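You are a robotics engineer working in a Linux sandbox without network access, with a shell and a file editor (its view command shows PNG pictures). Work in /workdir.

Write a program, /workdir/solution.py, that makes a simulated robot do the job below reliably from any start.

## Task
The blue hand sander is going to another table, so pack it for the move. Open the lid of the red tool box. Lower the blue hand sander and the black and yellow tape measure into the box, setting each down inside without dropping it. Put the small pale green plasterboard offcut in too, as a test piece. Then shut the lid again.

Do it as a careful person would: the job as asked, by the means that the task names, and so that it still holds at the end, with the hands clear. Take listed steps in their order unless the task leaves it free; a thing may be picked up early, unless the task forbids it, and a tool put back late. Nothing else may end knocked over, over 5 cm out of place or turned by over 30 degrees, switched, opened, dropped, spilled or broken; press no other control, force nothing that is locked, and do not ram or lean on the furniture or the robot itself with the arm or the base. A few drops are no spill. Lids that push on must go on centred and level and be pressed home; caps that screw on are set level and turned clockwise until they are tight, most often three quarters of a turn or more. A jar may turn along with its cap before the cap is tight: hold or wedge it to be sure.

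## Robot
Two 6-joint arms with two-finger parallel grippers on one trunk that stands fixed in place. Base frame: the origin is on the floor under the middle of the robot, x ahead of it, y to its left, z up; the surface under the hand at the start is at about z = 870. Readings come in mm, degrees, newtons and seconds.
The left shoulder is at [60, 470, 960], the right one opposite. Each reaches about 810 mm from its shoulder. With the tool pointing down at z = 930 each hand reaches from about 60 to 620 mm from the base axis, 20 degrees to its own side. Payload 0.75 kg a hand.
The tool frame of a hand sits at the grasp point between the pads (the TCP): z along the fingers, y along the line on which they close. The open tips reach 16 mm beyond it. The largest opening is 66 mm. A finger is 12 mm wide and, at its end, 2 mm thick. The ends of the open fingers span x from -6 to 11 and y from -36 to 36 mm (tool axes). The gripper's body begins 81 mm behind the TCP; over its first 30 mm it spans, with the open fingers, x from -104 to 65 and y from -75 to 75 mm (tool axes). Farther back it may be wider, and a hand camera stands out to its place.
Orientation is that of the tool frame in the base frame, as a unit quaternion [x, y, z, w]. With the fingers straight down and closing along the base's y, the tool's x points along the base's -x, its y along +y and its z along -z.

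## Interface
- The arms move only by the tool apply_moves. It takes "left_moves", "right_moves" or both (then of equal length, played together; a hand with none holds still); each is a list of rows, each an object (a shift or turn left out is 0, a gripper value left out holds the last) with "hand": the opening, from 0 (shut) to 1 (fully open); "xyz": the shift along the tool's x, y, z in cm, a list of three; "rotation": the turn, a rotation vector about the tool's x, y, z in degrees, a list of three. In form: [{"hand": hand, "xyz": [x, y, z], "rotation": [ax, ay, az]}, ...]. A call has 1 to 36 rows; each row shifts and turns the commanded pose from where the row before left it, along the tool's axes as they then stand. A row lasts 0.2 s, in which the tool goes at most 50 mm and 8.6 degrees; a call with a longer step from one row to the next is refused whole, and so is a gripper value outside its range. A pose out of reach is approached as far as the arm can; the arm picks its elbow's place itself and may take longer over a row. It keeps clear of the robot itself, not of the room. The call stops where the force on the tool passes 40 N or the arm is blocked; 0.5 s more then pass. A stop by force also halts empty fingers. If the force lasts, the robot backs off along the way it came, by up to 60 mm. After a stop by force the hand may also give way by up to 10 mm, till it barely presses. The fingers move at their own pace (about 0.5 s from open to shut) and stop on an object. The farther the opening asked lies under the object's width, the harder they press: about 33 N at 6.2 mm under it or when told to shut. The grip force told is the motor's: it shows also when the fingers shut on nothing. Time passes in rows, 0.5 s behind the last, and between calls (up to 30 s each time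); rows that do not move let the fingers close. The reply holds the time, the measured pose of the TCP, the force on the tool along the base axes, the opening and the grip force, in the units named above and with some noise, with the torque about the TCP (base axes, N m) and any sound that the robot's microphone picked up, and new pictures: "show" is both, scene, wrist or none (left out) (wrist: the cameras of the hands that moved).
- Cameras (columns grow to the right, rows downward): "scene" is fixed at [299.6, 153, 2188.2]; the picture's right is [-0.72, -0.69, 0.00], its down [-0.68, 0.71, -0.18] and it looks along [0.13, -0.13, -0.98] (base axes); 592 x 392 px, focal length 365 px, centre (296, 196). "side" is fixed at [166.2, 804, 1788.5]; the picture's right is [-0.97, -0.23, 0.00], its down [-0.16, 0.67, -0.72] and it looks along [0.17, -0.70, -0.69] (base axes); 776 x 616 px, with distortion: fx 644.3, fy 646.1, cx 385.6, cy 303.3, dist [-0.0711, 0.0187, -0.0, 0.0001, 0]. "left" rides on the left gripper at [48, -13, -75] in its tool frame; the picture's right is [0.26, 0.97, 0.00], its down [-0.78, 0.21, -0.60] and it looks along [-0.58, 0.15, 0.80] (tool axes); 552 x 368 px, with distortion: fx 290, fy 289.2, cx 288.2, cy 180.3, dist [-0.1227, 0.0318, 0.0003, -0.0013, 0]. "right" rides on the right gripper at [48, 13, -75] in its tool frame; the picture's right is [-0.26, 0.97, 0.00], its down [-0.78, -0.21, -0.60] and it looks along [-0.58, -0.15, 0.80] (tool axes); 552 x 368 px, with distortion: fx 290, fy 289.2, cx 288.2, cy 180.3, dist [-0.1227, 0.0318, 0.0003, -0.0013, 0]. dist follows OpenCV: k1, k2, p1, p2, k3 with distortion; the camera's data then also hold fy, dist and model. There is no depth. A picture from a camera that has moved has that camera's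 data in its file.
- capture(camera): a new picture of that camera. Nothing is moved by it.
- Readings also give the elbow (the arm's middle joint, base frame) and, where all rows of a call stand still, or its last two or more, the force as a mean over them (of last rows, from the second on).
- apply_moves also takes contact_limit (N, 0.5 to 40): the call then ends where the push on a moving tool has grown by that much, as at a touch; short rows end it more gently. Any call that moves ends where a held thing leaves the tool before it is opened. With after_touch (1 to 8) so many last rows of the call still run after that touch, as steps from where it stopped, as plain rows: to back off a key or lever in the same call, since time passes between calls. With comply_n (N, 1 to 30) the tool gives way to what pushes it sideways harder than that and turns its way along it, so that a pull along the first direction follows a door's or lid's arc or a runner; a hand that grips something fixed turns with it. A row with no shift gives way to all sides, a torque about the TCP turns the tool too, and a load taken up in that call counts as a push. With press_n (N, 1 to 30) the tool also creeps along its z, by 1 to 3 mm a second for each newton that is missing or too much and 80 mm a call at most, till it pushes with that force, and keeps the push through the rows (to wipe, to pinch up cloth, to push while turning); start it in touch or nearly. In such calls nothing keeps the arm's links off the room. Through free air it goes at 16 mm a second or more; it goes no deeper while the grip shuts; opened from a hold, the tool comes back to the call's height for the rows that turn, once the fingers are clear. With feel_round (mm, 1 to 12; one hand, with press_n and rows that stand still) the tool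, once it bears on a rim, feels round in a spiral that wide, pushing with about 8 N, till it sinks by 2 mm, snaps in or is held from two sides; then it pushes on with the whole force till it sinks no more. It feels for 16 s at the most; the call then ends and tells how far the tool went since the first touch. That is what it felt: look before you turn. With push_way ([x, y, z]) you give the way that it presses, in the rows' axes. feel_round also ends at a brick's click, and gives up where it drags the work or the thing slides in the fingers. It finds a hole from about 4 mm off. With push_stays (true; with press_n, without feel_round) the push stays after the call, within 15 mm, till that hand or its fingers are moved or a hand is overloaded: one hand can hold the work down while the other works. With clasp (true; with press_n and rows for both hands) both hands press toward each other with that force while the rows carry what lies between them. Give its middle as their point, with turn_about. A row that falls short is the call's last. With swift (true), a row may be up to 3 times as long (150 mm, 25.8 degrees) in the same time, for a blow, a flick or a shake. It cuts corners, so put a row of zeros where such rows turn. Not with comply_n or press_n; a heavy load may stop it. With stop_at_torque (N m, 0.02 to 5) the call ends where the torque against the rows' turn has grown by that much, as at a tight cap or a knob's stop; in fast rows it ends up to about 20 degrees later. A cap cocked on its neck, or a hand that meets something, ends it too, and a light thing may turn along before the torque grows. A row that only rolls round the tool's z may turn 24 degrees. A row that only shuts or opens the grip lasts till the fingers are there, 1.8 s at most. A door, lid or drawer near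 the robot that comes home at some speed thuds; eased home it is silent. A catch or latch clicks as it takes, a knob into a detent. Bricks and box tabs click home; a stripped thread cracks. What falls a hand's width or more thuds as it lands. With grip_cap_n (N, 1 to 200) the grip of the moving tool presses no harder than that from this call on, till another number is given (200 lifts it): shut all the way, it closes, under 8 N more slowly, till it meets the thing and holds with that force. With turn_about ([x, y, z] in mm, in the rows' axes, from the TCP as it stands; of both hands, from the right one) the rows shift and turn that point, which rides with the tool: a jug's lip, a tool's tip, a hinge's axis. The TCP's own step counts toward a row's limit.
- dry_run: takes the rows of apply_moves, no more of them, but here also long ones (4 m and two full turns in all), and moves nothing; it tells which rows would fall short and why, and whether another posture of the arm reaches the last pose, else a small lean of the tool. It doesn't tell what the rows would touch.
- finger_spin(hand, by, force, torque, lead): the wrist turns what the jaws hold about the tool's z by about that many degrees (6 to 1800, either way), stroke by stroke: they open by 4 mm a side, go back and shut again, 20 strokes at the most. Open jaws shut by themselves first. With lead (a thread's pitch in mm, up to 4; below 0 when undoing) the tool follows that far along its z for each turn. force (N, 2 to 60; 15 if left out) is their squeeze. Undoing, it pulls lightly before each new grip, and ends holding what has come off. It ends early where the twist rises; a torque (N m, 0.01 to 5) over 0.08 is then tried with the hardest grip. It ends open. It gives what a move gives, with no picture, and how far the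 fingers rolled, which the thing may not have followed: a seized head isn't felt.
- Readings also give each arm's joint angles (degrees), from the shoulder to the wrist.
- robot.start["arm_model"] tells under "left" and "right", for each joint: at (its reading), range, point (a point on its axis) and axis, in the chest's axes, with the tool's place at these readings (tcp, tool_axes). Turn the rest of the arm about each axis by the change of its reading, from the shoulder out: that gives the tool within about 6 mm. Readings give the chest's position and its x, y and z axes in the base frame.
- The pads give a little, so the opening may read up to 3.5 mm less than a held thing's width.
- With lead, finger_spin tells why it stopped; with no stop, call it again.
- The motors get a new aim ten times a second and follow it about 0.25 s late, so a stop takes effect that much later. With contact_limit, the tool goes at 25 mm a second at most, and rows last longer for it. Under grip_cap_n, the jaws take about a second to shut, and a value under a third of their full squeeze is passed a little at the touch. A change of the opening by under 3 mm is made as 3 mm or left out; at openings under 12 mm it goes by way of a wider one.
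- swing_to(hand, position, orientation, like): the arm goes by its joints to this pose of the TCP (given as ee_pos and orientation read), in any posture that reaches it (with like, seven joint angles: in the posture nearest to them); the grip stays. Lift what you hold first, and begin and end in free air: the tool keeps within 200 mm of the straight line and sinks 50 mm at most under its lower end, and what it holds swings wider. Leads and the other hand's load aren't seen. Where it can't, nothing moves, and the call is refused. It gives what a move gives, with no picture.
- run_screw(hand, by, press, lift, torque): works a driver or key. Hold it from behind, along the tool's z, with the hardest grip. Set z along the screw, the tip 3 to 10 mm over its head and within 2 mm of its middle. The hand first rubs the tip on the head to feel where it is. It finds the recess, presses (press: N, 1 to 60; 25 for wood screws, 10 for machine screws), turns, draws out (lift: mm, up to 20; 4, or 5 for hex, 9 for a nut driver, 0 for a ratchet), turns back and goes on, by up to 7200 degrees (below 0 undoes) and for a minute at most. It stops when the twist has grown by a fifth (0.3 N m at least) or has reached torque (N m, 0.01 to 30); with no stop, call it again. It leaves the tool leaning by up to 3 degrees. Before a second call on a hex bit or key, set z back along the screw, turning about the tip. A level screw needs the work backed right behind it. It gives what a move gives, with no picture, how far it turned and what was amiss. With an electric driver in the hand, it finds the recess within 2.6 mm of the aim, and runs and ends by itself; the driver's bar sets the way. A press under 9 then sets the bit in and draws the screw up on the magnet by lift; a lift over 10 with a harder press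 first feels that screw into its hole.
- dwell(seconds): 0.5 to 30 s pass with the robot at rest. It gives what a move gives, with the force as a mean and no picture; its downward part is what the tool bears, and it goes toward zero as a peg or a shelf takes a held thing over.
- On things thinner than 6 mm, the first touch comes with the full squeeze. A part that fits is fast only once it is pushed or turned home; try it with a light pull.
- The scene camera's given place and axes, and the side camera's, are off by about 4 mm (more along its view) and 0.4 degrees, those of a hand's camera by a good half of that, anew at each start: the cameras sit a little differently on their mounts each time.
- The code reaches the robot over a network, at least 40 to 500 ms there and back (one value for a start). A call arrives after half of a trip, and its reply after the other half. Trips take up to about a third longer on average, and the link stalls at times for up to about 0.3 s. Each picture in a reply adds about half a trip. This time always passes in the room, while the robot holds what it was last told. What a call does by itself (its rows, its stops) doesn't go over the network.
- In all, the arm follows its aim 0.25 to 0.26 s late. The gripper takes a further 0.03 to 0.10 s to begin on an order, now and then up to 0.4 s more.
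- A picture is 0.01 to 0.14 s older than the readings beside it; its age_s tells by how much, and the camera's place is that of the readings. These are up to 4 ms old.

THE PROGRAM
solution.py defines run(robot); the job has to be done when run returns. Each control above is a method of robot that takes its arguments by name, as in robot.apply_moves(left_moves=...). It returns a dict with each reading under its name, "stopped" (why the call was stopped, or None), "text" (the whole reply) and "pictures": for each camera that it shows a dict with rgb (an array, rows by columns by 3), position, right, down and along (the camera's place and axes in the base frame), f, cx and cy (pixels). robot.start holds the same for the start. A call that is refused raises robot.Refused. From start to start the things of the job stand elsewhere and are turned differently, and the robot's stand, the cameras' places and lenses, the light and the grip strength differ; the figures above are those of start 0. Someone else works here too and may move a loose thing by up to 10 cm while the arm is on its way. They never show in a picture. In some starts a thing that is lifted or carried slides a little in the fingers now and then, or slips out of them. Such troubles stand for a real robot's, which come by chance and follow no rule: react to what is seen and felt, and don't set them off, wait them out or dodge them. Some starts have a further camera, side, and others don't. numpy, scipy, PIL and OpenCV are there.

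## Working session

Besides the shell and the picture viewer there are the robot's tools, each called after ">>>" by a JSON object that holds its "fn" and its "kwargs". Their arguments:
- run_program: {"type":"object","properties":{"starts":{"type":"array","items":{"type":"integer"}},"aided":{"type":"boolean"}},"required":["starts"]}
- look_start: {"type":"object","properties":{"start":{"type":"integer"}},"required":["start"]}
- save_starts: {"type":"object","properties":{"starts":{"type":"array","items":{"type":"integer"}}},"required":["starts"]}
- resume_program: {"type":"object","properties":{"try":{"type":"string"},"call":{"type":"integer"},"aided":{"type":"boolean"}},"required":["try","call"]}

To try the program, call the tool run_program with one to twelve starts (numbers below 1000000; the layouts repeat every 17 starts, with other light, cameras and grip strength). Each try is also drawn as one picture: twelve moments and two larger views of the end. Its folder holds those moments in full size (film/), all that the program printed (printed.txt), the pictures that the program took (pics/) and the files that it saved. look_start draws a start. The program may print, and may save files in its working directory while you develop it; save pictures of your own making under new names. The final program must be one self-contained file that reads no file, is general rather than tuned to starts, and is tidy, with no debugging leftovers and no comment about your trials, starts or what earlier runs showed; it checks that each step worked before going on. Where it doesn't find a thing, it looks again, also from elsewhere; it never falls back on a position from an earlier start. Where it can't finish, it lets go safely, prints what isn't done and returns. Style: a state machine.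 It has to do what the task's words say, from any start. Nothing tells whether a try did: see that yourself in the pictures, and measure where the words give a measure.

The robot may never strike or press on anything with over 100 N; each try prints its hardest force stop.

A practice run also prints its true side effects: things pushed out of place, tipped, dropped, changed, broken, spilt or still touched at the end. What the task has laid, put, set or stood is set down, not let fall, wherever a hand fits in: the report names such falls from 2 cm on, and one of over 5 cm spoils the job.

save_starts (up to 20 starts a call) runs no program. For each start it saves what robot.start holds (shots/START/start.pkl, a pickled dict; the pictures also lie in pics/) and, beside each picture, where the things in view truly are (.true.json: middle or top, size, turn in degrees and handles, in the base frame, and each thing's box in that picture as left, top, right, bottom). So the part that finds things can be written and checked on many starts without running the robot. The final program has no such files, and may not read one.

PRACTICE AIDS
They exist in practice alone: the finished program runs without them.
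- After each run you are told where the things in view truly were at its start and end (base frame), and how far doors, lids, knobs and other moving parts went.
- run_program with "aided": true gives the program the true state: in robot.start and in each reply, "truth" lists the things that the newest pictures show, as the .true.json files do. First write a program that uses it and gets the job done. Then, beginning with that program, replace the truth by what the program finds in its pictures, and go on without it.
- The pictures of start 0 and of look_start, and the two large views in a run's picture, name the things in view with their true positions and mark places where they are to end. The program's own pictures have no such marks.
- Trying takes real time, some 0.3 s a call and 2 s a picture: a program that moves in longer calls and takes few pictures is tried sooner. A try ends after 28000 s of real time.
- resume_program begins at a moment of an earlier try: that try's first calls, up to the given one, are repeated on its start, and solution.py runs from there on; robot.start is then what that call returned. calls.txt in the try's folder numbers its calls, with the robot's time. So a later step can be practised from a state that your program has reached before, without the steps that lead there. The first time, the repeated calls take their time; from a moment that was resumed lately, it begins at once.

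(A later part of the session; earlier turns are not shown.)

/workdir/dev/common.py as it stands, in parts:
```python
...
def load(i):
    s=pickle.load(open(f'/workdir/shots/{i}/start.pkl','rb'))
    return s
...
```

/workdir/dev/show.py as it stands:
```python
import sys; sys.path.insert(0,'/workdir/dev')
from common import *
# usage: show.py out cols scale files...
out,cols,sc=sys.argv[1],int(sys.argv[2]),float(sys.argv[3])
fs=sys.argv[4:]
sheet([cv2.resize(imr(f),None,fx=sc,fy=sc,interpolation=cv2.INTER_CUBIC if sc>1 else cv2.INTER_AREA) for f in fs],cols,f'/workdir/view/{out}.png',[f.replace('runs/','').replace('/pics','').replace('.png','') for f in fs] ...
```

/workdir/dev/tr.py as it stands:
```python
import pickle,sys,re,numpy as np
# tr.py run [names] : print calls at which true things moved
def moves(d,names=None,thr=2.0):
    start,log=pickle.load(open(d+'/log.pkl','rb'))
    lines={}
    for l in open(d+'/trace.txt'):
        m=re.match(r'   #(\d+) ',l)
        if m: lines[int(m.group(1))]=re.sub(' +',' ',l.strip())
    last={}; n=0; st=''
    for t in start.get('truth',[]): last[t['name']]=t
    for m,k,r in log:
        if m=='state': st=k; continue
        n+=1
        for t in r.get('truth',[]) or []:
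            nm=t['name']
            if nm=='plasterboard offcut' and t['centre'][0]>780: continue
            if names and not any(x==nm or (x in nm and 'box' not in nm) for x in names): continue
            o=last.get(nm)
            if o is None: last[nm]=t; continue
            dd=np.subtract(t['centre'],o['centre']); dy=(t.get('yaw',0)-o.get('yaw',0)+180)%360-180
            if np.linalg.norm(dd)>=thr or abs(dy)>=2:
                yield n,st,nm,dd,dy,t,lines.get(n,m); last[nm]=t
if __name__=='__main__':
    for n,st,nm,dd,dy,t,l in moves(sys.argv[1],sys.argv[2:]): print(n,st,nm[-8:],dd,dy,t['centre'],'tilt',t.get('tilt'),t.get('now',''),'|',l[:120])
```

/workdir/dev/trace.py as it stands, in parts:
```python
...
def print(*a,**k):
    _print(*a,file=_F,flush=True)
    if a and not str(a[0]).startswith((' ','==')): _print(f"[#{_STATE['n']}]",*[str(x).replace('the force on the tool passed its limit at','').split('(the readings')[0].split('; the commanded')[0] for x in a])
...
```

>>> {"fn": "run_program", "kwargs": {"starts": [33,21,22,23,24,25,26,27,28,29,31,32], "aided": true}}

```text
start 33: the program ran to its end; ended at 350 s after 200 calls; force stops 0; side effects: none; picture: runs/014_start33/film.png
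truly, at the start (base frame, mm): fitter's tool box lid middle [464.0, -73.0, 1037.0], turned to -0.0 degrees (shut 0.0, open 105.0); hand sander middle [503.0, 276.0, 911.0], turned 17.0 degrees; fitter's tool box middle [465.0, -73.0, 931.0], turned -88.0 degrees; tape measure middle [391.0, -465.0, 903.0], turned 0.0 degrees; plasterboard offcut middle [719.0, -457.0, 880.0], turned -62.0 degrees; steel pipe middle [577.0, 422.0, 902.0], turned -90.0 degrees
truly, at the end (base frame, mm): fitter's tool box lid middle [471.0, -72.0, 1037.0], turned to -0.0 degrees (shut 0.0, open 105.0); hand sander middle [435.0, 5.0, 915.0], turned -87.0 degrees; fitter's tool box middle [473.0, -72.0, 931.0], turned -87.0 degrees; tape measure middle [512.0, -96.0, 907.0], turned 47.0 degrees; plasterboard offcut middle [468.0, -186.0, 880.0], turned -118.0 degrees; steel pipe middle [577.0, 422.0, 902.0], turned -90.0 degrees
truly, parts that move: fitter's tool box lid turns from 0 (shut) to 105 (open) degrees: -0 at the start, -0 to 105 on the way, -0 at the end
[#200] done: the sander, the tape measure and the offcut are in the box, and its lid is shut
drag raise_lid pick set_down pick set_down pick set_down take_open_lid finish t=349.8

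start 21: the program ran to its end; ended at 374 s after 242 calls; force stops 0; side effects: none; picture: runs/014_start21/film.png
truly, at the start (base frame, mm): fitter's tool box lid middle [411.0, -89.0, 1037.0], turned to -0.0 degrees (shut 0.0, open 105.0); hand sander middle [391.0, 343.0, 911.0], turned -21.0 degrees; fitter's tool box middle [412.0, -89.0, 931.0], turned -87.0 degrees; tape measure middle [383.0, -456.0, 903.0], turned -154.0 degrees; plasterboard offcut middle [624.0, -307.0, 880.0], turned -107.0 degrees; steel pipe middle [527.0, 472.0, 902.0], turned -90.0 degrees
truly, at the end (base frame, mm): fitter's tool box lid middle [418.0, -86.0, 1037.0], turned to -0.0 degrees (shut 0.0, open 105.0); hand sander middle [386.0, -18.0, 915.0], turned -87.0 degrees; fitter's tool box middle [419.0, -86.0, 931.0], turned -87.0 degrees; tape measure middle [460.0, -108.0, 907.0], turned -133.0 degrees; plasterboard offcut middle [413.0, -202.0, 880.0], turned -117.0 degrees; steel pipe middle [527.0, 472.0, 902.0], turned -90.0 degrees
truly, parts that move: fitter's tool box lid turns from 0 (shut) to 105 (open) degrees: -0 at the start, -0 to 105 on the way, -0 at the end
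[#90] approach: the hand sander is not where it was expected
[#113] slid True q0.60 m63 x[ 6.8 -0.7 -1.2 -0.8 -4.1  0.9]
[#242] done: the sander, the tape measure and the offcut are in the box, and its lid is shut
pick set_down raise_lid recover pick set_down pick set_down pick set_down take_open_lid finish t=374.1

start 22: the program ran to its end; ended at 540 s after 334 calls; force stops 0; side effects: none; picture: runs/014_start22/film.png
truly, at the start (base frame, mm): fitter's tool box lid middle [438.0, -90.0, 1037.0], turned to -0.0 degrees (shut 0.0, open 105.0); hand sander middle [417.0, 277.0, 911.0], turned 139.0 degrees; fitter's tool box middle [439.0, -90.0, 931.0], turned -79.0 degrees; tape measure middle [542.0, -366.0, 903.0], turned -41.0 degrees; plasterboard offcut middle [665.0, -301.0, 880.0], turned 2.0 degrees; steel pipe middle [527.0, 472.0, 902.0], turned -90.0 degrees
truly, at the end (base frame, mm): fitter's tool box lid middle [448.0, -80.0, 1037.0], turned to -0.0 degrees (shut 0.0, open 105.0); hand sander middle [404.0, -4.0, 915.0], turned 101.0 degrees; fitter's tool box middle [449.0, -80.0, 931.0], turned -79.0 degrees; tape measure middle [494.0, -110.0, 907.0], turned 55.0 degrees; plasterboard offcut middle [460.0, -200.0, 880.0], turned 56.0 degrees; steel pipe middle [527.0, 472.0, 902.0], turned -90.0 degrees
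truly, parts that move: fitter's tool box lid turns from 0 (shut) to 105 (open) degrees: -0 at the start, -0 to 105 on the way, -0 at the end
[#160] approach: the hand sander is not where it was expected
[#334] done: the sander, the tape measure and the offcut are in the box, and its lid is shut
drag drag drag pick set_down drag raise_lid recover pick set_down pick set_down pick set_down take_open_lid finish t=539.4

start 23: the program ran to its end; ended at 338 s after 198 calls; force stops 0; side effects: none; picture: runs/014_start23/film.png
truly, at the start (base frame, mm): fitter's tool box lid middle [469.0, -70.0, 1037.0], turned to -0.0 degrees (shut 0.0, open 105.0); hand sander middle [442.0, 225.0, 911.0], turned -16.0 degrees; fitter's tool box middle [470.0, -70.0, 931.0], turned -90.0 degrees; tape measure middle [442.0, -454.0, 903.0], turned -83.0 degrees; plasterboard offcut middle [639.0, -328.0, 880.0], turned -7.0 degrees; steel pipe middle [527.0, 472.0, 902.0], turned -90.0 degrees
truly, at the end (base frame, mm): fitter's tool box lid middle [475.0, -70.0, 1037.0], turned to -0.0 degrees (shut 0.0, open 105.0); hand sander middle [443.0, 16.0, 915.0], turned -90.0 degrees; fitter's tool box middle [476.0, -70.0, 931.0], turned -90.0 degrees; tape measure middle [512.0, -95.0, 907.0], turned 45.0 degrees; plasterboard offcut middle [460.0, -188.0, 880.0], turned 43.0 degrees; steel pipe middle [527.0, 472.0, 902.0], turned -90.0 degrees
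truly, parts that move: fitter's tool box lid turns from 0 (shut) to 105 (open) degrees: -0 at the start, -0 to 105 on the way, -0 at the end
[#198] done: the sander, the tape measure and the offcut are in the box, and its lid is shut
drag raise_lid pick set_down pick set_down pick set_down take_open_lid finish t=338.1

start 24: the program ran to its end; ended at 844 s after 706 calls; force stops 0; side effects: none; picture: runs/014_start24/film.png
truly, at the start (base frame, mm): fitter's tool box lid middle [372.0, -100.0, 1037.0], turned to -0.0 degrees (shut 0.0, open 105.0); hand sander middle [359.0, 277.0, 911.0], turned 45.0 degrees; fitter's tool box middle [373.0, -100.0, 931.0], turned -89.0 degrees; tape measure middle [293.0, -348.0, 903.0], turned 26.0 degrees; plasterboard offcut middle [650.0, -468.0, 880.0], turned 27.0 degrees; steel pipe middle [477.0, 472.0, 902.0], turned -90.0 degrees
truly, at the end (base frame, mm): fitter's tool box lid middle [552.0, -109.0, 1087.0], turned to 105.0 degrees (shut 0.0, open 105.0); hand sander middle [343.0, -17.0, 915.0], turned -91.0 degrees; fitter's tool box middle [377.0, -105.0, 931.0], turned -91.0 degrees; tape measure middle [293.0, -348.0, 903.0], turned 26.0 degrees; plasterboard offcut middle [473.0, -470.0, 876.0], turned 0.0 degrees; steel pipe middle [477.0, 472.0, 902.0], turned -90.0 degrees
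truly, parts that move: fitter's tool box lid turns from 0 (shut) to 105 (open) degrees: -0 at the start, -0 to 105 on the way, 105 at the end
[#224] pick: the plasterboard offcut is not where it was expected
[#706] not done: the tape measure is not in the box; the plasterboard offcut is not in the box; the lid is not known to be shut
pick set_down pick set_down raise_lid pick set_down pick set_down pick set_down pick recover pick set_down pick set_down pick set_down pick set_down pick set_down pick set_down pick set_down pick set_down pick set_down pick set_down pick set_down pick set_down pick set_down give_up t=843.6

start 25: the program ran to its end; ended at 377 s after 217 calls; force stops 0; side effects: none; picture: runs/014_start25/film.png
truly, at the start (base frame, mm): fitter's tool box lid middle [401.0, -1.0, 1037.0], turned to -0.0 degrees (shut 0.0, open 105.0); hand sander middle [395.0, 401.0, 911.0], turned -62.0 degrees; fitter's tool box middle [402.0, -1.0, 931.0], turned -81.0 degrees; tape measure middle [493.0, -399.0, 903.0], turned -18.0 degrees; plasterboard offcut middle [654.0, -355.0, 880.0], turned -46.0 degrees; steel pipe middle [527.0, 572.0, 902.0], turned -90.0 degrees
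truly, at the end (base frame, mm): fitter's tool box lid middle [401.0, -1.0, 1037.0], turned to -0.0 degrees (shut 0.0, open 105.0); hand sander middle [354.0, 78.0, 915.0], turned -80.0 degrees; fitter's tool box middle [402.0, -1.0, 931.0], turned -81.0 degrees; tape measure middle [445.0, -21.0, 907.0], turned 53.0 degrees; plasterboard offcut middle [410.0, -120.0, 880.0], turned 69.0 degrees; steel pipe middle [527.0, 572.0, 902.0], turned -90.0 degrees
truly, parts that move: fitter's tool box lid turns from 0 (shut) to 105 (open) degrees: -0 at the start, -0 to 105 on the way, -0 at the end
[#217] done: the sander, the tape measure and the offcut are in the box, and its lid is shut
pick set_down raise_lid pick set_down pick set_down pick set_down take_open_lid finish t=376.6

start 26: the program ran to its end; ended at 408 s after 240 calls; force stops 0; side effects: none; picture: runs/014_start26/film.png
truly, at the start (base frame, mm): fitter's tool box lid middle [370.0, -119.0, 1037.0], turned to -0.0 degrees (shut 0.0, open 105.0); hand sander middle [388.0, 211.0, 911.0], turned -172.0 degrees; fitter's tool box middle [371.0, -119.0, 931.0], turned -104.0 degrees; tape measure middle [326.0, -495.0, 903.0], turned -92.0 degrees; plasterboard offcut middle [598.0, -311.0, 880.0], turned 77.0 degrees; steel pipe middle [477.0, 472.0, 902.0], turned -90.0 degrees
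truly, at the end (base frame, mm): fitter's tool box lid middle [382.0, -118.0, 1037.0], turned to -0.0 degrees (shut 0.0, open 105.0); hand sander middle [371.0, -23.0, 915.0], turned -104.0 degrees; fitter's tool box middle [383.0, -118.0, 931.0], turned -104.0 degrees; tape measure middle [422.0, -162.0, 907.0], turned 31.0 degrees; plasterboard offcut middle [344.0, -238.0, 880.0], turned 46.0 degrees; steel pipe middle [477.0, 472.0, 902.0], turned -90.0 degrees
truly, parts that move: fitter's tool box lid turns from 0 (shut) to 105 (open) degrees: -0 at the start, -0 to 105 on the way, -0 at the end
[#152] pick: the plasterboard offcut is not where it was expected
[#240] done: the sander, the tape measure and the offcut are in the box, and its lid is shut
pick set_down raise_lid pick set_down pick set_down pick recover pick set_down take_open_lid finish t=408.1

start 27: the program ran to its end; ended at 366 s after 211 calls; force stops 0; side effects: none; picture: runs/014_start27/film.png
truly, at the start (base frame, mm): fitter's tool box lid middle [437.0, -44.0, 1037.0], turned to -0.0 degrees (shut 0.0, open 105.0); hand sander middle [500.0, 284.0, 911.0], turned -50.0 degrees; fitter's tool box middle [438.0, -44.0, 931.0], turned -102.0 degrees; tape measure middle [400.0, -341.0, 903.0], turned 55.0 degrees; plasterboard offcut middle [651.0, -441.0, 880.0], turned 75.0 degrees; steel pipe middle [577.0, 472.0, 902.0], turned -90.0 degrees
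truly, at the end (base frame, mm): fitter's tool box lid middle [439.0, -44.0, 1037.0], turned to -0.0 degrees (shut 0.0, open 105.0); hand sander middle [421.0, 42.0, 915.0], turned -102.0 degrees; fitter's tool box middle [440.0, -44.0, 931.0], turned -101.0 degrees; tape measure middle [474.0, -74.0, 907.0], turned 33.0 degrees; plasterboard offcut middle [407.0, -153.0, 880.0], turned -132.0 degrees; steel pipe middle [577.0, 472.0, 902.0], turned -90.0 degrees
truly, parts that move: fitter's tool box lid turns from 0 (shut) to 105 (open) degrees: -0 at the start, -0 to 105 on the way, -0 at the end
[#211] done: the sander, the tape measure and the offcut are in the box, and its lid is shut
drag raise_lid pick set_down pick set_down pick set_down take_open_lid finish t=365.2

start 28: the program ran to its end; ended at 391 s after 225 calls; force stops 0; side effects: none; picture: runs/014_start28/film.png
truly, at the start (base frame, mm): fitter's tool box lid middle [393.0, -76.0, 1037.0], turned to -0.0 degrees (shut 0.0, open 105.0); hand sander middle [454.0, 261.0, 911.0], turned -109.0 degrees; fitter's tool box middle [394.0, -76.0, 931.0], turned -91.0 degrees; tape measure middle [309.0, -413.0, 903.0], turned 26.0 degrees; plasterboard offcut middle [644.0, -341.0, 880.0], turned -130.0 degrees; steel pipe middle [477.0, 472.0, 902.0], turned -90.0 degrees
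truly, at the end (base frame, mm): fitter's tool box lid middle [401.0, -68.0, 1037.0], turned to -0.0 degrees (shut 0.0, open 105.0); hand sander middle [375.0, 20.0, 915.0], turned -91.0 degrees; fitter's tool box middle [402.0, -68.0, 931.0], turned -91.0 degrees; tape measure middle [439.0, -96.0, 907.0], turned 43.0 degrees; plasterboard offcut middle [389.0, -185.0, 880.0], turned -121.0 degrees; steel pipe middle [477.0, 472.0, 902.0], turned -90.0 degrees
truly, parts that move: fitter's tool box lid turns from 0 (shut) to 105 (open) degrees: -0 at the start, -0 to 105 on the way, -0 at the end
[#225] done: the sander, the tape measure and the offcut are in the box, and its lid is shut
raise_lid pick set_down pick set_down pick set_down pick set_down take_open_lid finish t=390.4

start 29: the program ran to its end; ended at 429 s after 246 calls; force stops 0; side effects: none; picture: runs/014_start29/film.png
truly, at the start (base frame, mm): fitter's tool box lid middle [415.0, 44.0, 1037.0], turned to -0.0 degrees (shut 0.0, open 105.0); hand sander middle [475.0, 380.0, 911.0], turned -119.0 degrees; fitter's tool box middle [416.0, 44.0, 931.0], turned -84.0 degrees; tape measure middle [438.0, -367.0, 903.0], turned -114.0 degrees; plasterboard offcut middle [614.0, -282.0, 880.0], turned -144.0 degrees; steel pipe middle [527.0, 572.0, 902.0], turned -90.0 degrees
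truly, at the end (base frame, mm): fitter's tool box lid middle [415.0, 41.0, 1037.0], turned to -0.0 degrees (shut 0.0, open 105.0); hand sander middle [372.0, 125.0, 915.0], turned 95.0 degrees; fitter's tool box middle [416.0, 41.0, 931.0], turned -85.0 degrees; tape measure middle [455.0, 11.0, 907.0], turned -114.0 degrees; plasterboard offcut middle [411.0, -80.0, 880.0], turned -131.0 degrees; steel pipe middle [527.0, 572.0, 902.0], turned -90.0 degrees
truly, parts that move: fitter's tool box lid turns from 0 (shut) to 105 (open) degrees: -0 at the start, -0 to 105 on the way, -0 at the end
[#146] approach: the plasterboard offcut is not where it was expected
[#157] approach: the plasterboard offcut is not where it was expected
[#246] done: the sander, the tape measure and the offcut are in the box, and its lid is shut
pick set_down raise_lid pick set_down pick set_down recover recover pick set_down take_open_lid finish t=428.3

start 31: the program ran to its end; ended at 441 s after 228 calls; force stops 0; side effects: none; picture: runs/014_start31/film.png
truly, at the start (base frame, mm): fitter's tool box lid middle [385.0, -16.0, 1037.0], turned to -0.0 degrees (shut 0.0, open 105.0); hand sander middle [480.0, 327.0, 911.0], turned -92.0 degrees; fitter's tool box middle [386.0, -16.0, 931.0], turned -97.0 degrees; tape measure middle [501.0, -391.0, 903.0], turned -118.0 degrees; plasterboard offcut middle [665.0, -495.0, 880.0], turned 116.0 degrees; steel pipe middle [527.0, 472.0, 902.0], turned -90.0 degrees
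truly, at the end (base frame, mm): fitter's tool box lid middle [396.0, -21.0, 1037.0], turned to -0.0 degrees (shut 0.0, open 105.0); hand sander middle [375.0, 69.0, 915.0], turned -98.0 degrees; fitter's tool box middle [397.0, -21.0, 931.0], turned -98.0 degrees; tape measure middle [435.0, -52.0, 907.0], turned -145.0 degrees; plasterboard offcut middle [371.0, -134.0, 880.0], turned -129.0 degrees; steel pipe middle [527.0, 472.0, 902.0], turned -90.0 degrees
truly, parts that move: fitter's tool box lid turns from 0 (shut) to 105 (open) degrees: -0 at the start, -0 to 105 on the way, -0 at the end
[#146] pick: the plasterboard offcut is not where it was expected
[#228] done: the sander, the tape measure and the offcut are in the box, and its lid is shut
pick set_down raise_lid pick set_down pick set_down pick recover pick set_down take_open_lid finish t=440.0

start 32: the program ran to its end; ended at 344 s after 197 calls; force stops 0; side effects: none; picture: runs/014_start32/film.png
truly, at the start (base frame, mm): fitter's tool box lid middle [379.0, 0.0, 1037.0], turned to -0.0 degrees (shut 0.0, open 105.0); hand sander middle [466.0, 328.0, 911.0], turned 75.0 degrees; fitter's tool box middle [380.0, 0.0, 931.0], turned -101.0 degrees; tape measure middle [357.0, -301.0, 903.0], turned -163.0 degrees; plasterboard offcut middle [592.0, -334.0, 880.0], turned -178.0 degrees; steel pipe middle [527.0, 522.0, 902.0], turned -90.0 degrees
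truly, at the end (base frame, mm): fitter's tool box lid middle [388.0, 8.0, 1037.0], turned to -0.0 degrees (shut 0.0, open 105.0); hand sander middle [372.0, 103.0, 915.0], turned 81.0 degrees; fitter's tool box middle [389.0, 8.0, 931.0], turned -99.0 degrees; tape measure middle [422.0, -34.0, 907.0], turned -145.0 degrees; plasterboard offcut middle [359.0, -104.0, 880.0], turned -144.0 degrees; steel pipe middle [527.0, 522.0, 902.0], turned -90.0 degrees
truly, parts that move: fitter's tool box lid turns from 0 (shut) to 105 (open) degrees: -0 at the start, -0 to 105 on the way, -0 at the end
[#108] pick: the plasterboard offcut has moved
[#197] done: the sander, the tape measure and the offcut are in the box, and its lid is shut
raise_lid pick set_down pick set_down pick recover pick set_down take_open_lid finish t=343.4
```

```bash
cd /workdir; grep -E '^  (move|no move)|^   (tape|plaster)|box True' runs/014_start24/trace.txt | sed 's/  */ /g' | cut -c1-110 | head -42; echo;  grep -E '^  (move|no move)|^   (tape|plaster)|sight' runs/014_start22/trace.txt | sed 's/  */ /g' | cut -c1-110 | head -32; cd dev;  python3 tr.py ../runs/014_start22 offcut | cut -c1-150 | sed 's/  */ /g' | head -8; cat p2.py
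```

```text
 #1 box True [370. -89. 870.] 0.8 0 q0.99 m118 x[-1.7 -0.4 0. 0. 0. -0.4 0.9]
 tape measure True [ 288. -337. 870.] 22.8 False
 plasterboard offcut True [ 647. -457. 870.] 27.5 False
 no move for tape measure False
 move plasterboard offcut False tilt 12 joints [ -2. 57. 40. 6. 72. -31.] spot [ 470. -460. 870.] 0.0
 #24 box True [370. -89. 870.] 0.8 0 q0.99 m118 x[-0.2 -0.1 0. 0. 0. -0. 1. ]
 #39 box True [370. -89. 870.] 0.8 0 q0.99 m117 x[-0.2 -0.2 0. 0. -0. 0. 1.1]
 tape measure True [ 288. -337. 870.] 22.8 False
 plasterboard offcut False [ 470. -460. 870.] 0.0 False
 plasterboard offcut True [ 471. -473. 870.] -0.8 False
 no move for tape measure False
 move plasterboard offcut False tilt 0 joints [-2. 30. 87. 0. 63. -1.] spot [ 410. -490. 870.] 0.0
 #59 box True [370. -89. 870.] 0.8 0 q0.99 m118 x[0.2 0.2 0.1 0. 0. 0. 0. ]
 #75 box True [370. -89. 870.] 0.7 0 q0.99 m118 x[0.2 0.2 0.1 0. 0. 0. 0. ]
 tape measure True [ 289. -338. 870.] 27.5 False
 plasterboard offcut True [ 414. -487. 870.] -1.4 False
 #92 box True [369. -90. 870.] 0.3 21.0 q0.95 m76 x[-0.9 -1. -0. -0. 0. -0.4 1.2]
 #102 box True [369. -91. 870.] 0.3 23.3 q0.98 m112 x[-0.5 -1.2 0. 0. -0. -0. 2.3]
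 #114 box True [372. -94. 870.] -1.4 105 q0.79 m103 x[ 1.3 -0.1 -0. 0. 0. -0. 0. ]
 tape measure True [ 288. -337. 870.] 22.6 False
 plasterboard offcut True [ 413. -487. 870.] -1.3 False
 move hand sander True tilt 6 joints [-36. 13. 100. 7. 66. -83.] spot [-35. 85. 5.] -90.0
 #123 box True [372. -94. 870.] -1.5 105 q0.79 m103 x[ 1.2 -0.1 -0. 0. 0. -0. 0. ]
 #127 box True [372. -93. 870.] -1.5 105 q0.80 m92 x[-1.3 0.5 -0. 0. 0. -0.1 0.6]
 #146 box True [372. -94. 870.] -1.5 105 q0.79 m103 x[ 1.2 -0.1 -0. 0. 0. -0. 0. ]
 tape measure True [ 288. -337. 870.] 22.6 False
 plasterboard offcut True [ 413. -487. 870.] -1.6 False
 no move for tape measure True
 no move for tape measure False
 move plasterboard offcut False tilt 0 joints [ -5. 20. 101. 0. 58. -3.] spot [ 470. -460. 870.] 0.0
 #167 box True [372. -94. 870.] -1.4 105 q0.79 m104 x[ 1.4 -0.1 -0. 0. 0. 0. 0. ]
 #183 box True [372. -94. 870.] -1.5 105 q0.79 m104 x[ 1.3 -0.1 -0. 0. 0. -0. 0. ]
 tape measure True [ 288. -337. 870.] 22.7 False
 plasterboard offcut False [ 470. -460. 870.] 0.0 False
 plasterboard offcut True [ 477. -472. 870.] -0.6 False
 no move for tape measure True
 no move for tape measure False
 move plasterboard offcut False tilt 0 joints [-2. 31. 86. 0. 63. -1.] spot [ 440. -490. 870.] 0.0
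 #204 box True [372. -94. 870.] -1.5 105 q0.79 m103 x[ 1.3 -0.1 -0. 0. 0. 0. 0. ]
 #220 box True [372. -94. 870.] -1.5 105 q0.79 m103 x[ 1.3 -0.1 -0. 0. 0. 0. 0. ]
 tape measure True [ 288. -337. 870.] 22.7 False
 plasterboard offcut True [ 443. -490. 870.] -2.0 False

 tape measure True [ 545. -365. 870.] -43.3 False
 plasterboard offcut True [ 670. -300. 870.] 0.9 False
 move plasterboard offcut False tilt 45 joints [ 9. 67. 33. 42. 56. -68.] pull [-19.8 -34.8 0. ]
 #9 sight 6.319736552632998 [ 665. -301. 872.] 2.4 q0.96 m86 x[-5.9 -0.8 2.2 -0.4 0.2 1.5]
 tape measure True [ 545. -365. 870.] -42.7 False
 plasterboard offcut True [ 662. -315. 870.] 2.9 False
 move plasterboard offcut False tilt 40 joints [ 9. 65. 35. 36. 57. -64.] pull [-20.5 -34.4 0. ]
 #27 sight 6.423350000678064 [ 656. -315. 873.] 3.3 q0.95 m87 x[-5.9 -0.5 2.7 -0.6 0.2 0.3]
 tape measure True [ 545. -366. 870.] -43.9 False
 plasterboard offcut True [ 649. -325. 870.] -0.3 False
 move plasterboard offcut False tilt 30 joints [ 10. 65. 31. 24. 65. -55.] pull [-20.9 -34.1 0. ]
 #47 sight 5.719760892450629 [ 643. -325. 872.] 0.3 q0.93 m94 x[-5.3 -0.3 2.2 -1. -0.1 0.6]
 tape measure True [ 545. -365. 870.] -41.8 False
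 plasterboard offcut True [ 637. -336. 870.] -1.6 False
 no move for plasterboard offcut False
 move tape measure False tilt 6 joints [10. 46. 56. 5. 82. 51.] spot [ 440. -460. 870.] 0.0
 #63 sight 4.752930884471253 [ 540. -366. 871.] -40.8 q0.84 m52 x[-3.4 0.5 1.3 1. -1.4 1. ]
 #67 sight 2.584827178214214 [ 540. -364. 874.] -41.2 q0.75 m49 x[ 0.3 0.4 2.2 -1.1 -0.9 -0.4]
 tape measure False [ 440. -460. 870.] 0.0 False
 plasterboard offcut True [ 637. -336. 870.] -2.4 False
 tape measure False [ 440. -460. 870.] 0.0 False
 tape measure False [ 440. -460. 870.] 0.0 False
 tape measure True [ 454. -467. 870.] -146.0 False
 move plasterboard offcut False tilt 40 joints [ 7. 57. 50. 39. 52. -70.] pull [-53.2 -84.6 0. ]
 #93 sight 5.984435522364446 [ 631. -337. 872.] -0.9 q0.96 m90 x[-5.3 -1.3 2.4 -0.6 0. 1.5]
 tape measure False [ 454. -467. 870.] -146.0 False
 plasterboard offcut True [ 594. -401. 870.] -2.6 False
 tape measure False [ 454. -467. 870.] -146.0 False
 tape measure False [ 454. -467. 870.] -146.0 False
 tape measure True [ 454. -467. 870.] -146.0 False
 tape measure False [ 454. -467. 870.] -146.0 False
 plasterboard offcut True [ 595. -402. 870.] -2.1 False
21 drag d offcut [ -6. -14. 0.] 0.0 [659.0, -315.0, 880.0] tilt 0 | #21 t40 r drag n6 p[ 680. -288. 894.] e[4.4 1.2 4.8] r0.9 lag-22.5 g33.0 F[29 4
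22 drag d offcut [-3. -1. 0.] 1.0 [656.0, -316.0, 880.0] tilt 0 | #22 t42 r drag n4 p[ 675. -287. 943.] e[-1.7 -1.2 -5.9] r0.7 lag-30.4 g33.0 F[-2 -
41 drag d offcut [-11. -8. 0.] -3.0 [645.0, -324.0, 880.0] tilt 0 | #41 t75 r drag n6 p[ 666. -299. 894.] e[1.4 5.6 4.4] r0.5 lag-20.0 g33.2 F[29 
42 drag d offcut [-2. -2. 0.] 0.0 [643.0, -326.0, 880.0] tilt 0 | #42 t76 r drag n4 p[ 665. -302. 939.] e[ -1.3 -0.9 -10.2] r1.2 lag-30.4 g33.0 F[-2
57 drag d offcut [-10. -11. 0.] -1.0 [633.0, -337.0, 880.0] tilt 0 | #57 t103 r drag n6 p[ 654. -313. 894.] e[2.6 2.5 4.3] r0.6 lag-20.7 g33.0 F[30
104 drag d offcut [-41. -65. 0.] -2.0 [592.0, -402.0, 880.0] tilt 0 | #104 t179 r drag n15 p[ 613. -377. 894.] e[ 4.5 -1.5 4.8] r1.1 lag-15.4 g32.8
105 drag d offcut [-2. 0. 0.] 1.0 [590.0, -402.0, 880.0] tilt 0 | #105 t180 r drag n4 p[ 615. -367. 946.] e[ 1.2 0.5 -3.5] r0.2 lag-23.5 g32.8 F[-1
273 pick d offcut [ 2. 0. 68.] 0.0 [592.0, -402.0, 948.0] tilt 1 | #273 t431 r pick n7 p[ 591. -402. 960.] e[ 2. 0.8 -1.6] r0.4 lag-25.8 g49.1 F[-2 
from lib import *
import time,multiprocessing as mp
def blocks(things,skip): return [(t.pose,lo,hi) for t in things if t is not skip for lo,hi in t.blocks]
def desc(sh,T): 
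    return f"t{np.degrees(np.arccos(min(1,-T[2,2]))):3.0f} q{joints_of(sh,T)[5]:5.0f}"
def one(a):
    i,berths,free=a
    tr=truth(i); box=Box(truebox(tr),105); things=things_to_pack(); out=[];txt=''
    for t,b in zip(things,berths): t.pose=truepose(tr[t.name]); t.berth=b
    for k,t in enumerate(things):
        sh=SHOULDERS['left' if k==0 else 'right']; room=Room(box,blocks(things,t))
        gr=rate_grasps(sh,room,t); sp=spots_in_box(room,t)
        r=best_placing(sh,room,t,t.grasps,gr,*sp); staged=False
        if r is None or (k==2 and room.margin(sh,r[1]@r[0],t.width+RELEASE_PLAY)<14):
            staged=True; r=best_placing(sh,room,t,t.grasps,0*np.arange(len(gr)),*sp)
        if r is None: out.append(-10); txt+=' | NONE'; continue
        g,spot=r; T=spot@g
        m=min(room.margin(sh,T,t.width+RELEASE_PLAY),room.margin(sh,way_in(sh,T),t.width,placed(t.corners(),inverse(g))).min(),room.margin(sh,way_out(sh,T),t.width+RELEASE_PLAY).min())
        L=inverse(box.pose)@spot
        txt+=f" | {'S' if staged else ' '} {position(L)[0]:4.0f}{position(L)[1]:5.0f}{heading(L[:3,0]):5.0f} {desc(sh,T)} m{m:3.0f} l{room.distance(placed(t.corners(),spot)).min():3.0f}"
        out.append(m); t.pose=spot
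    return out,txt
if __name__=='__main__':
    cfgs=eval(sys.argv[1])
    with mp.Pool(2) as P:
        for c in cfgs:
            t0=time.time(); R=P.map(one,[(i,c,0) for i in range(17)])
            M=np.array([r[0] for r in R]); print(c,'min',M.min(0),'mean',M.mean(0),'staged',sum(r[1].count('S') for r in R),f'{time.time()-t0:.0f}s',flush=True)
            if len(cfgs)==1:
                for i,r in enumerate(R): print(f'{i:2d}',r[1])
```

```bash
cd /workdir; grep -n -B3 -A3 'tape measure False' runs/014_start22/trace.txt | sed 's/  */ /g' | cut -c1-90 | head -24; ls runs/014_start22/fit0[89]* runs/014_start22/fit1[01]*; python3 - <<'E'
import cv2,numpy as np,pickle
ims=[]
for d,ns in(('014_start22',None),('014_start24',(39,))):
    start,log=pickle.load(open(f'/workdir/runs/{d}/log.pkl','rb')); n=0
    for m,k,r in log:
        if m=='state': continue
        n+=1
        if m=='capture' and k['camera']=='scene' and ((ns and n in ns) or (not ns and 85<n<112)):
            p=r['pictures']['scene']; 
            v=np.array([450,-460,900])-p['position']; u=int(p['cx']+p['f']*(v@p['right'])/(v@p['along'])); w=int(p['cy']+p['f']*(v@p['down'])/(v@p['along']))
            a=np.asarray(p['rgb'])[w-30:w+30,u-30:u+30,::-1]; b=cv2.imread(f'/workdir/runs/{d}/fit{n:03d}.png')[w-30:w+30,u-30:u+30]
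            ims.append(cv2.resize(np.vstack([a,b]),None,fx=5,fy=5,interpolation=cv2.INTER_NEAREST)); print(d,n)
cv2.imwrite('/workdir/view/a.png',np.hstack(ims))
E
```

```text
90- plasterboard offcut True [ 637. -336. 870.] -1.6 False
91-== decide #61
92- no move for plasterboard offcut False
93: move tape measure False tilt 6 joints [10. 46. 56. 5. 82. 51.] spot [ 440. -460. 870.]
94-== approach #61
95- #62 t120 r travel<approach n19 p[ 538. -359. 989.] e[ 0.2 -0.4 0.3] r0.2 lag0.0 g65.9 
96- #63 sight 4.752930884471253 [ 540. -366. 871.] -40.8 q0.84 m52 x[-3.4 0.5 1.3 1. -1.4 
--
122- #85 t151 r travel<park n11 p[ 301. -471. 1155.] e[ 0.8 -1.2 -3.3] r0.3 lag-5.2 g65.7 
123- #86 box True [443. -88. 870.] 10.5 0 q0.97 m180 x[-0.9 -0.8 -0. 0. 0. -0. 1.5]
124- hand sander True [422. 279. 870.] 138.9 False
125: tape measure False [ 440. -460. 870.] 0.0 False
126- plasterboard offcut True [ 637. -336. 870.] -2.4 False
127: tape measure False [ 440. -460. 870.] 0.0 False
128- #88 t153 l travel<views n7 p[ 382. 399. 1169.] e[ 2.1 -1. -1. ] r0.5 lag-3.8 g65.9 F[
129: tape measure False [ 440. -460. 870.] 0.0 False
130- #90 t156 r travel<views n7 p[ 381. -400. 1170.] e[ 0.6 0.1 -0.3] r0.2 lag-3.3 g65.7 F
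131- tape measure True [ 454. -467. 870.] -146.0 False
132-== decide #91
--
153- #108 t188 r travel<park n19 p[ 302. -471. 1157.] e[ 1.8 -0.5 -1.8] r0.4 lag-3.7 g65.7
154- #109 box True [443. -88. 870.] 10.5 0 q0.97 m180 x[-0.8 -0.9 -0. 0. 0. -0. 1.5]
155- hand sander True [422. 279. 870.] 138.9 False
156: tape measure False [ 454. -467. 870.] -146.0 False
runs/014_start22/fit086.png
runs/014_start22/fit091.png
runs/014_start22/fit093.png
runs/014_start22/fit109.png
runs/014_start22/fit114.png
runs/014_start22/fit118.png
014_start22 86
014_start22 109
014_start24 39Traceback (most recent call last):
  File "<stdin>", line 13, in <module>
    return _nx.concatenate(arrs, 1, dtype=dtype, casting=casting)
           ~~~~~~~~~~~~~~~^^^^^^^^^^^^^^^^^^^^^^^^^^^^^^^^^^^^^^^
ValueError: all the input array dimensions except for the concatenation axis must match exactly, but along dimension 0, the array at index 0 has size 200 and the array at index 2 has size 600
```

View /workdir/view/a.png

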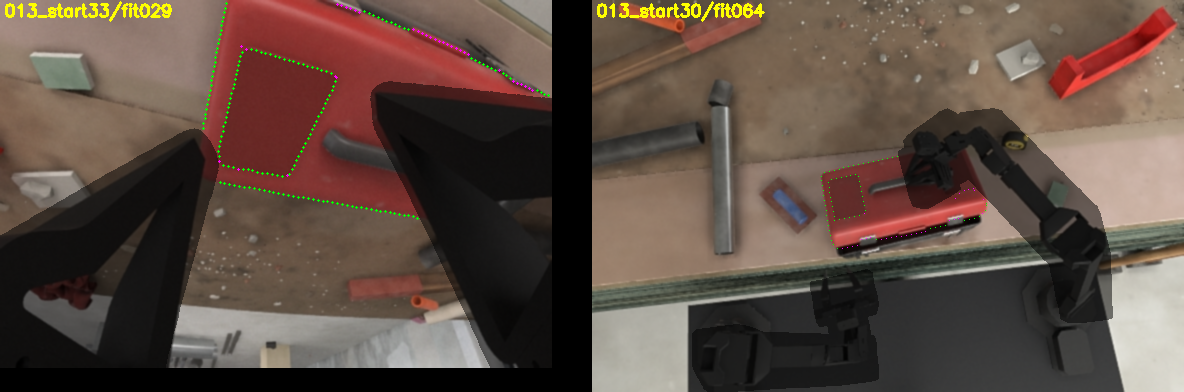

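```bash
cd /workdir; python3 dev/show.py a 2 1 runs/014_start22/fit086.png runs/014_start24/fit039.png runs/014_start22/fit091.png runs/014_start22/fit114.png; ls runs/014_start22/pics | head -5; python3 - <<'E'
import pickle
for d in('014_start22','014_start24','014_start21'):
    start,log=pickle.load(open(f'/workdir/runs/{d}/log.pkl','rb'))
    for c,p in start['pictures'].items(): print(d,c,p['rgb'].shape,p['position'],p['right'],p['f'])
E
```

```text
000_left.json
000_left.png
000_right.json
000_right.png
000_scene.json
014_start22 scene (392, 592, 3) [ 302.9 -371.7 2028.1] [ 0.9359 -0.3522  0.    ] 482.8
014_start22 right (368, 552, 3) [ 254.4 -457.2 1233.3] [ 0.259   0.9658 -0.0013] 290.0
014_start22 left (368, 552, 3) [ 253.4  457.4 1232.7] [-2.555e-01  9.668e-01  3.000e-04] 290.0
014_start22 side (616, 776, 3) [-334.1 -462.3 2133.8] [ 0.541 -0.841  0.   ] 774.1
014_start24 scene (392, 592, 3) [ 539.5 -194.8 2206.9] [0.6339 0.7734 0.    ] 351.7
014_start24 right (368, 552, 3) [ 252.3 -457.7 1233.6] [ 0.2538  0.9672 -0.0043] 290.0
014_start24 left (368, 552, 3) [ 253.3  457.3 1232.7] [-0.2575  0.9663  0.0023] 290.0
014_start24 side (616, 776, 3) [ -37.1 -855.9 1719.8] [ 0.8463 -0.5326  0.    ] 668.7
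014_start21 scene (392, 592, 3) [  -5.5  -68.1 2041.6] [ 0.1975 -0.9803  0.    ] 473.7
014_start21 right (368, 552, 3) [ 253.3 -456.3 1233.4] [ 0.2596  0.9657 -0.0028] 290.0
014_start21 left (368, 552, 3) [ 254.   457.8 1232.7] [-2.543e-01  9.671e-01 -6.000e-04] 290.0
014_start21 side (616, 776, 3) [ -55.9 -883.8 2042.6] [ 0.8883 -0.4592  0.    ] 774.1
```

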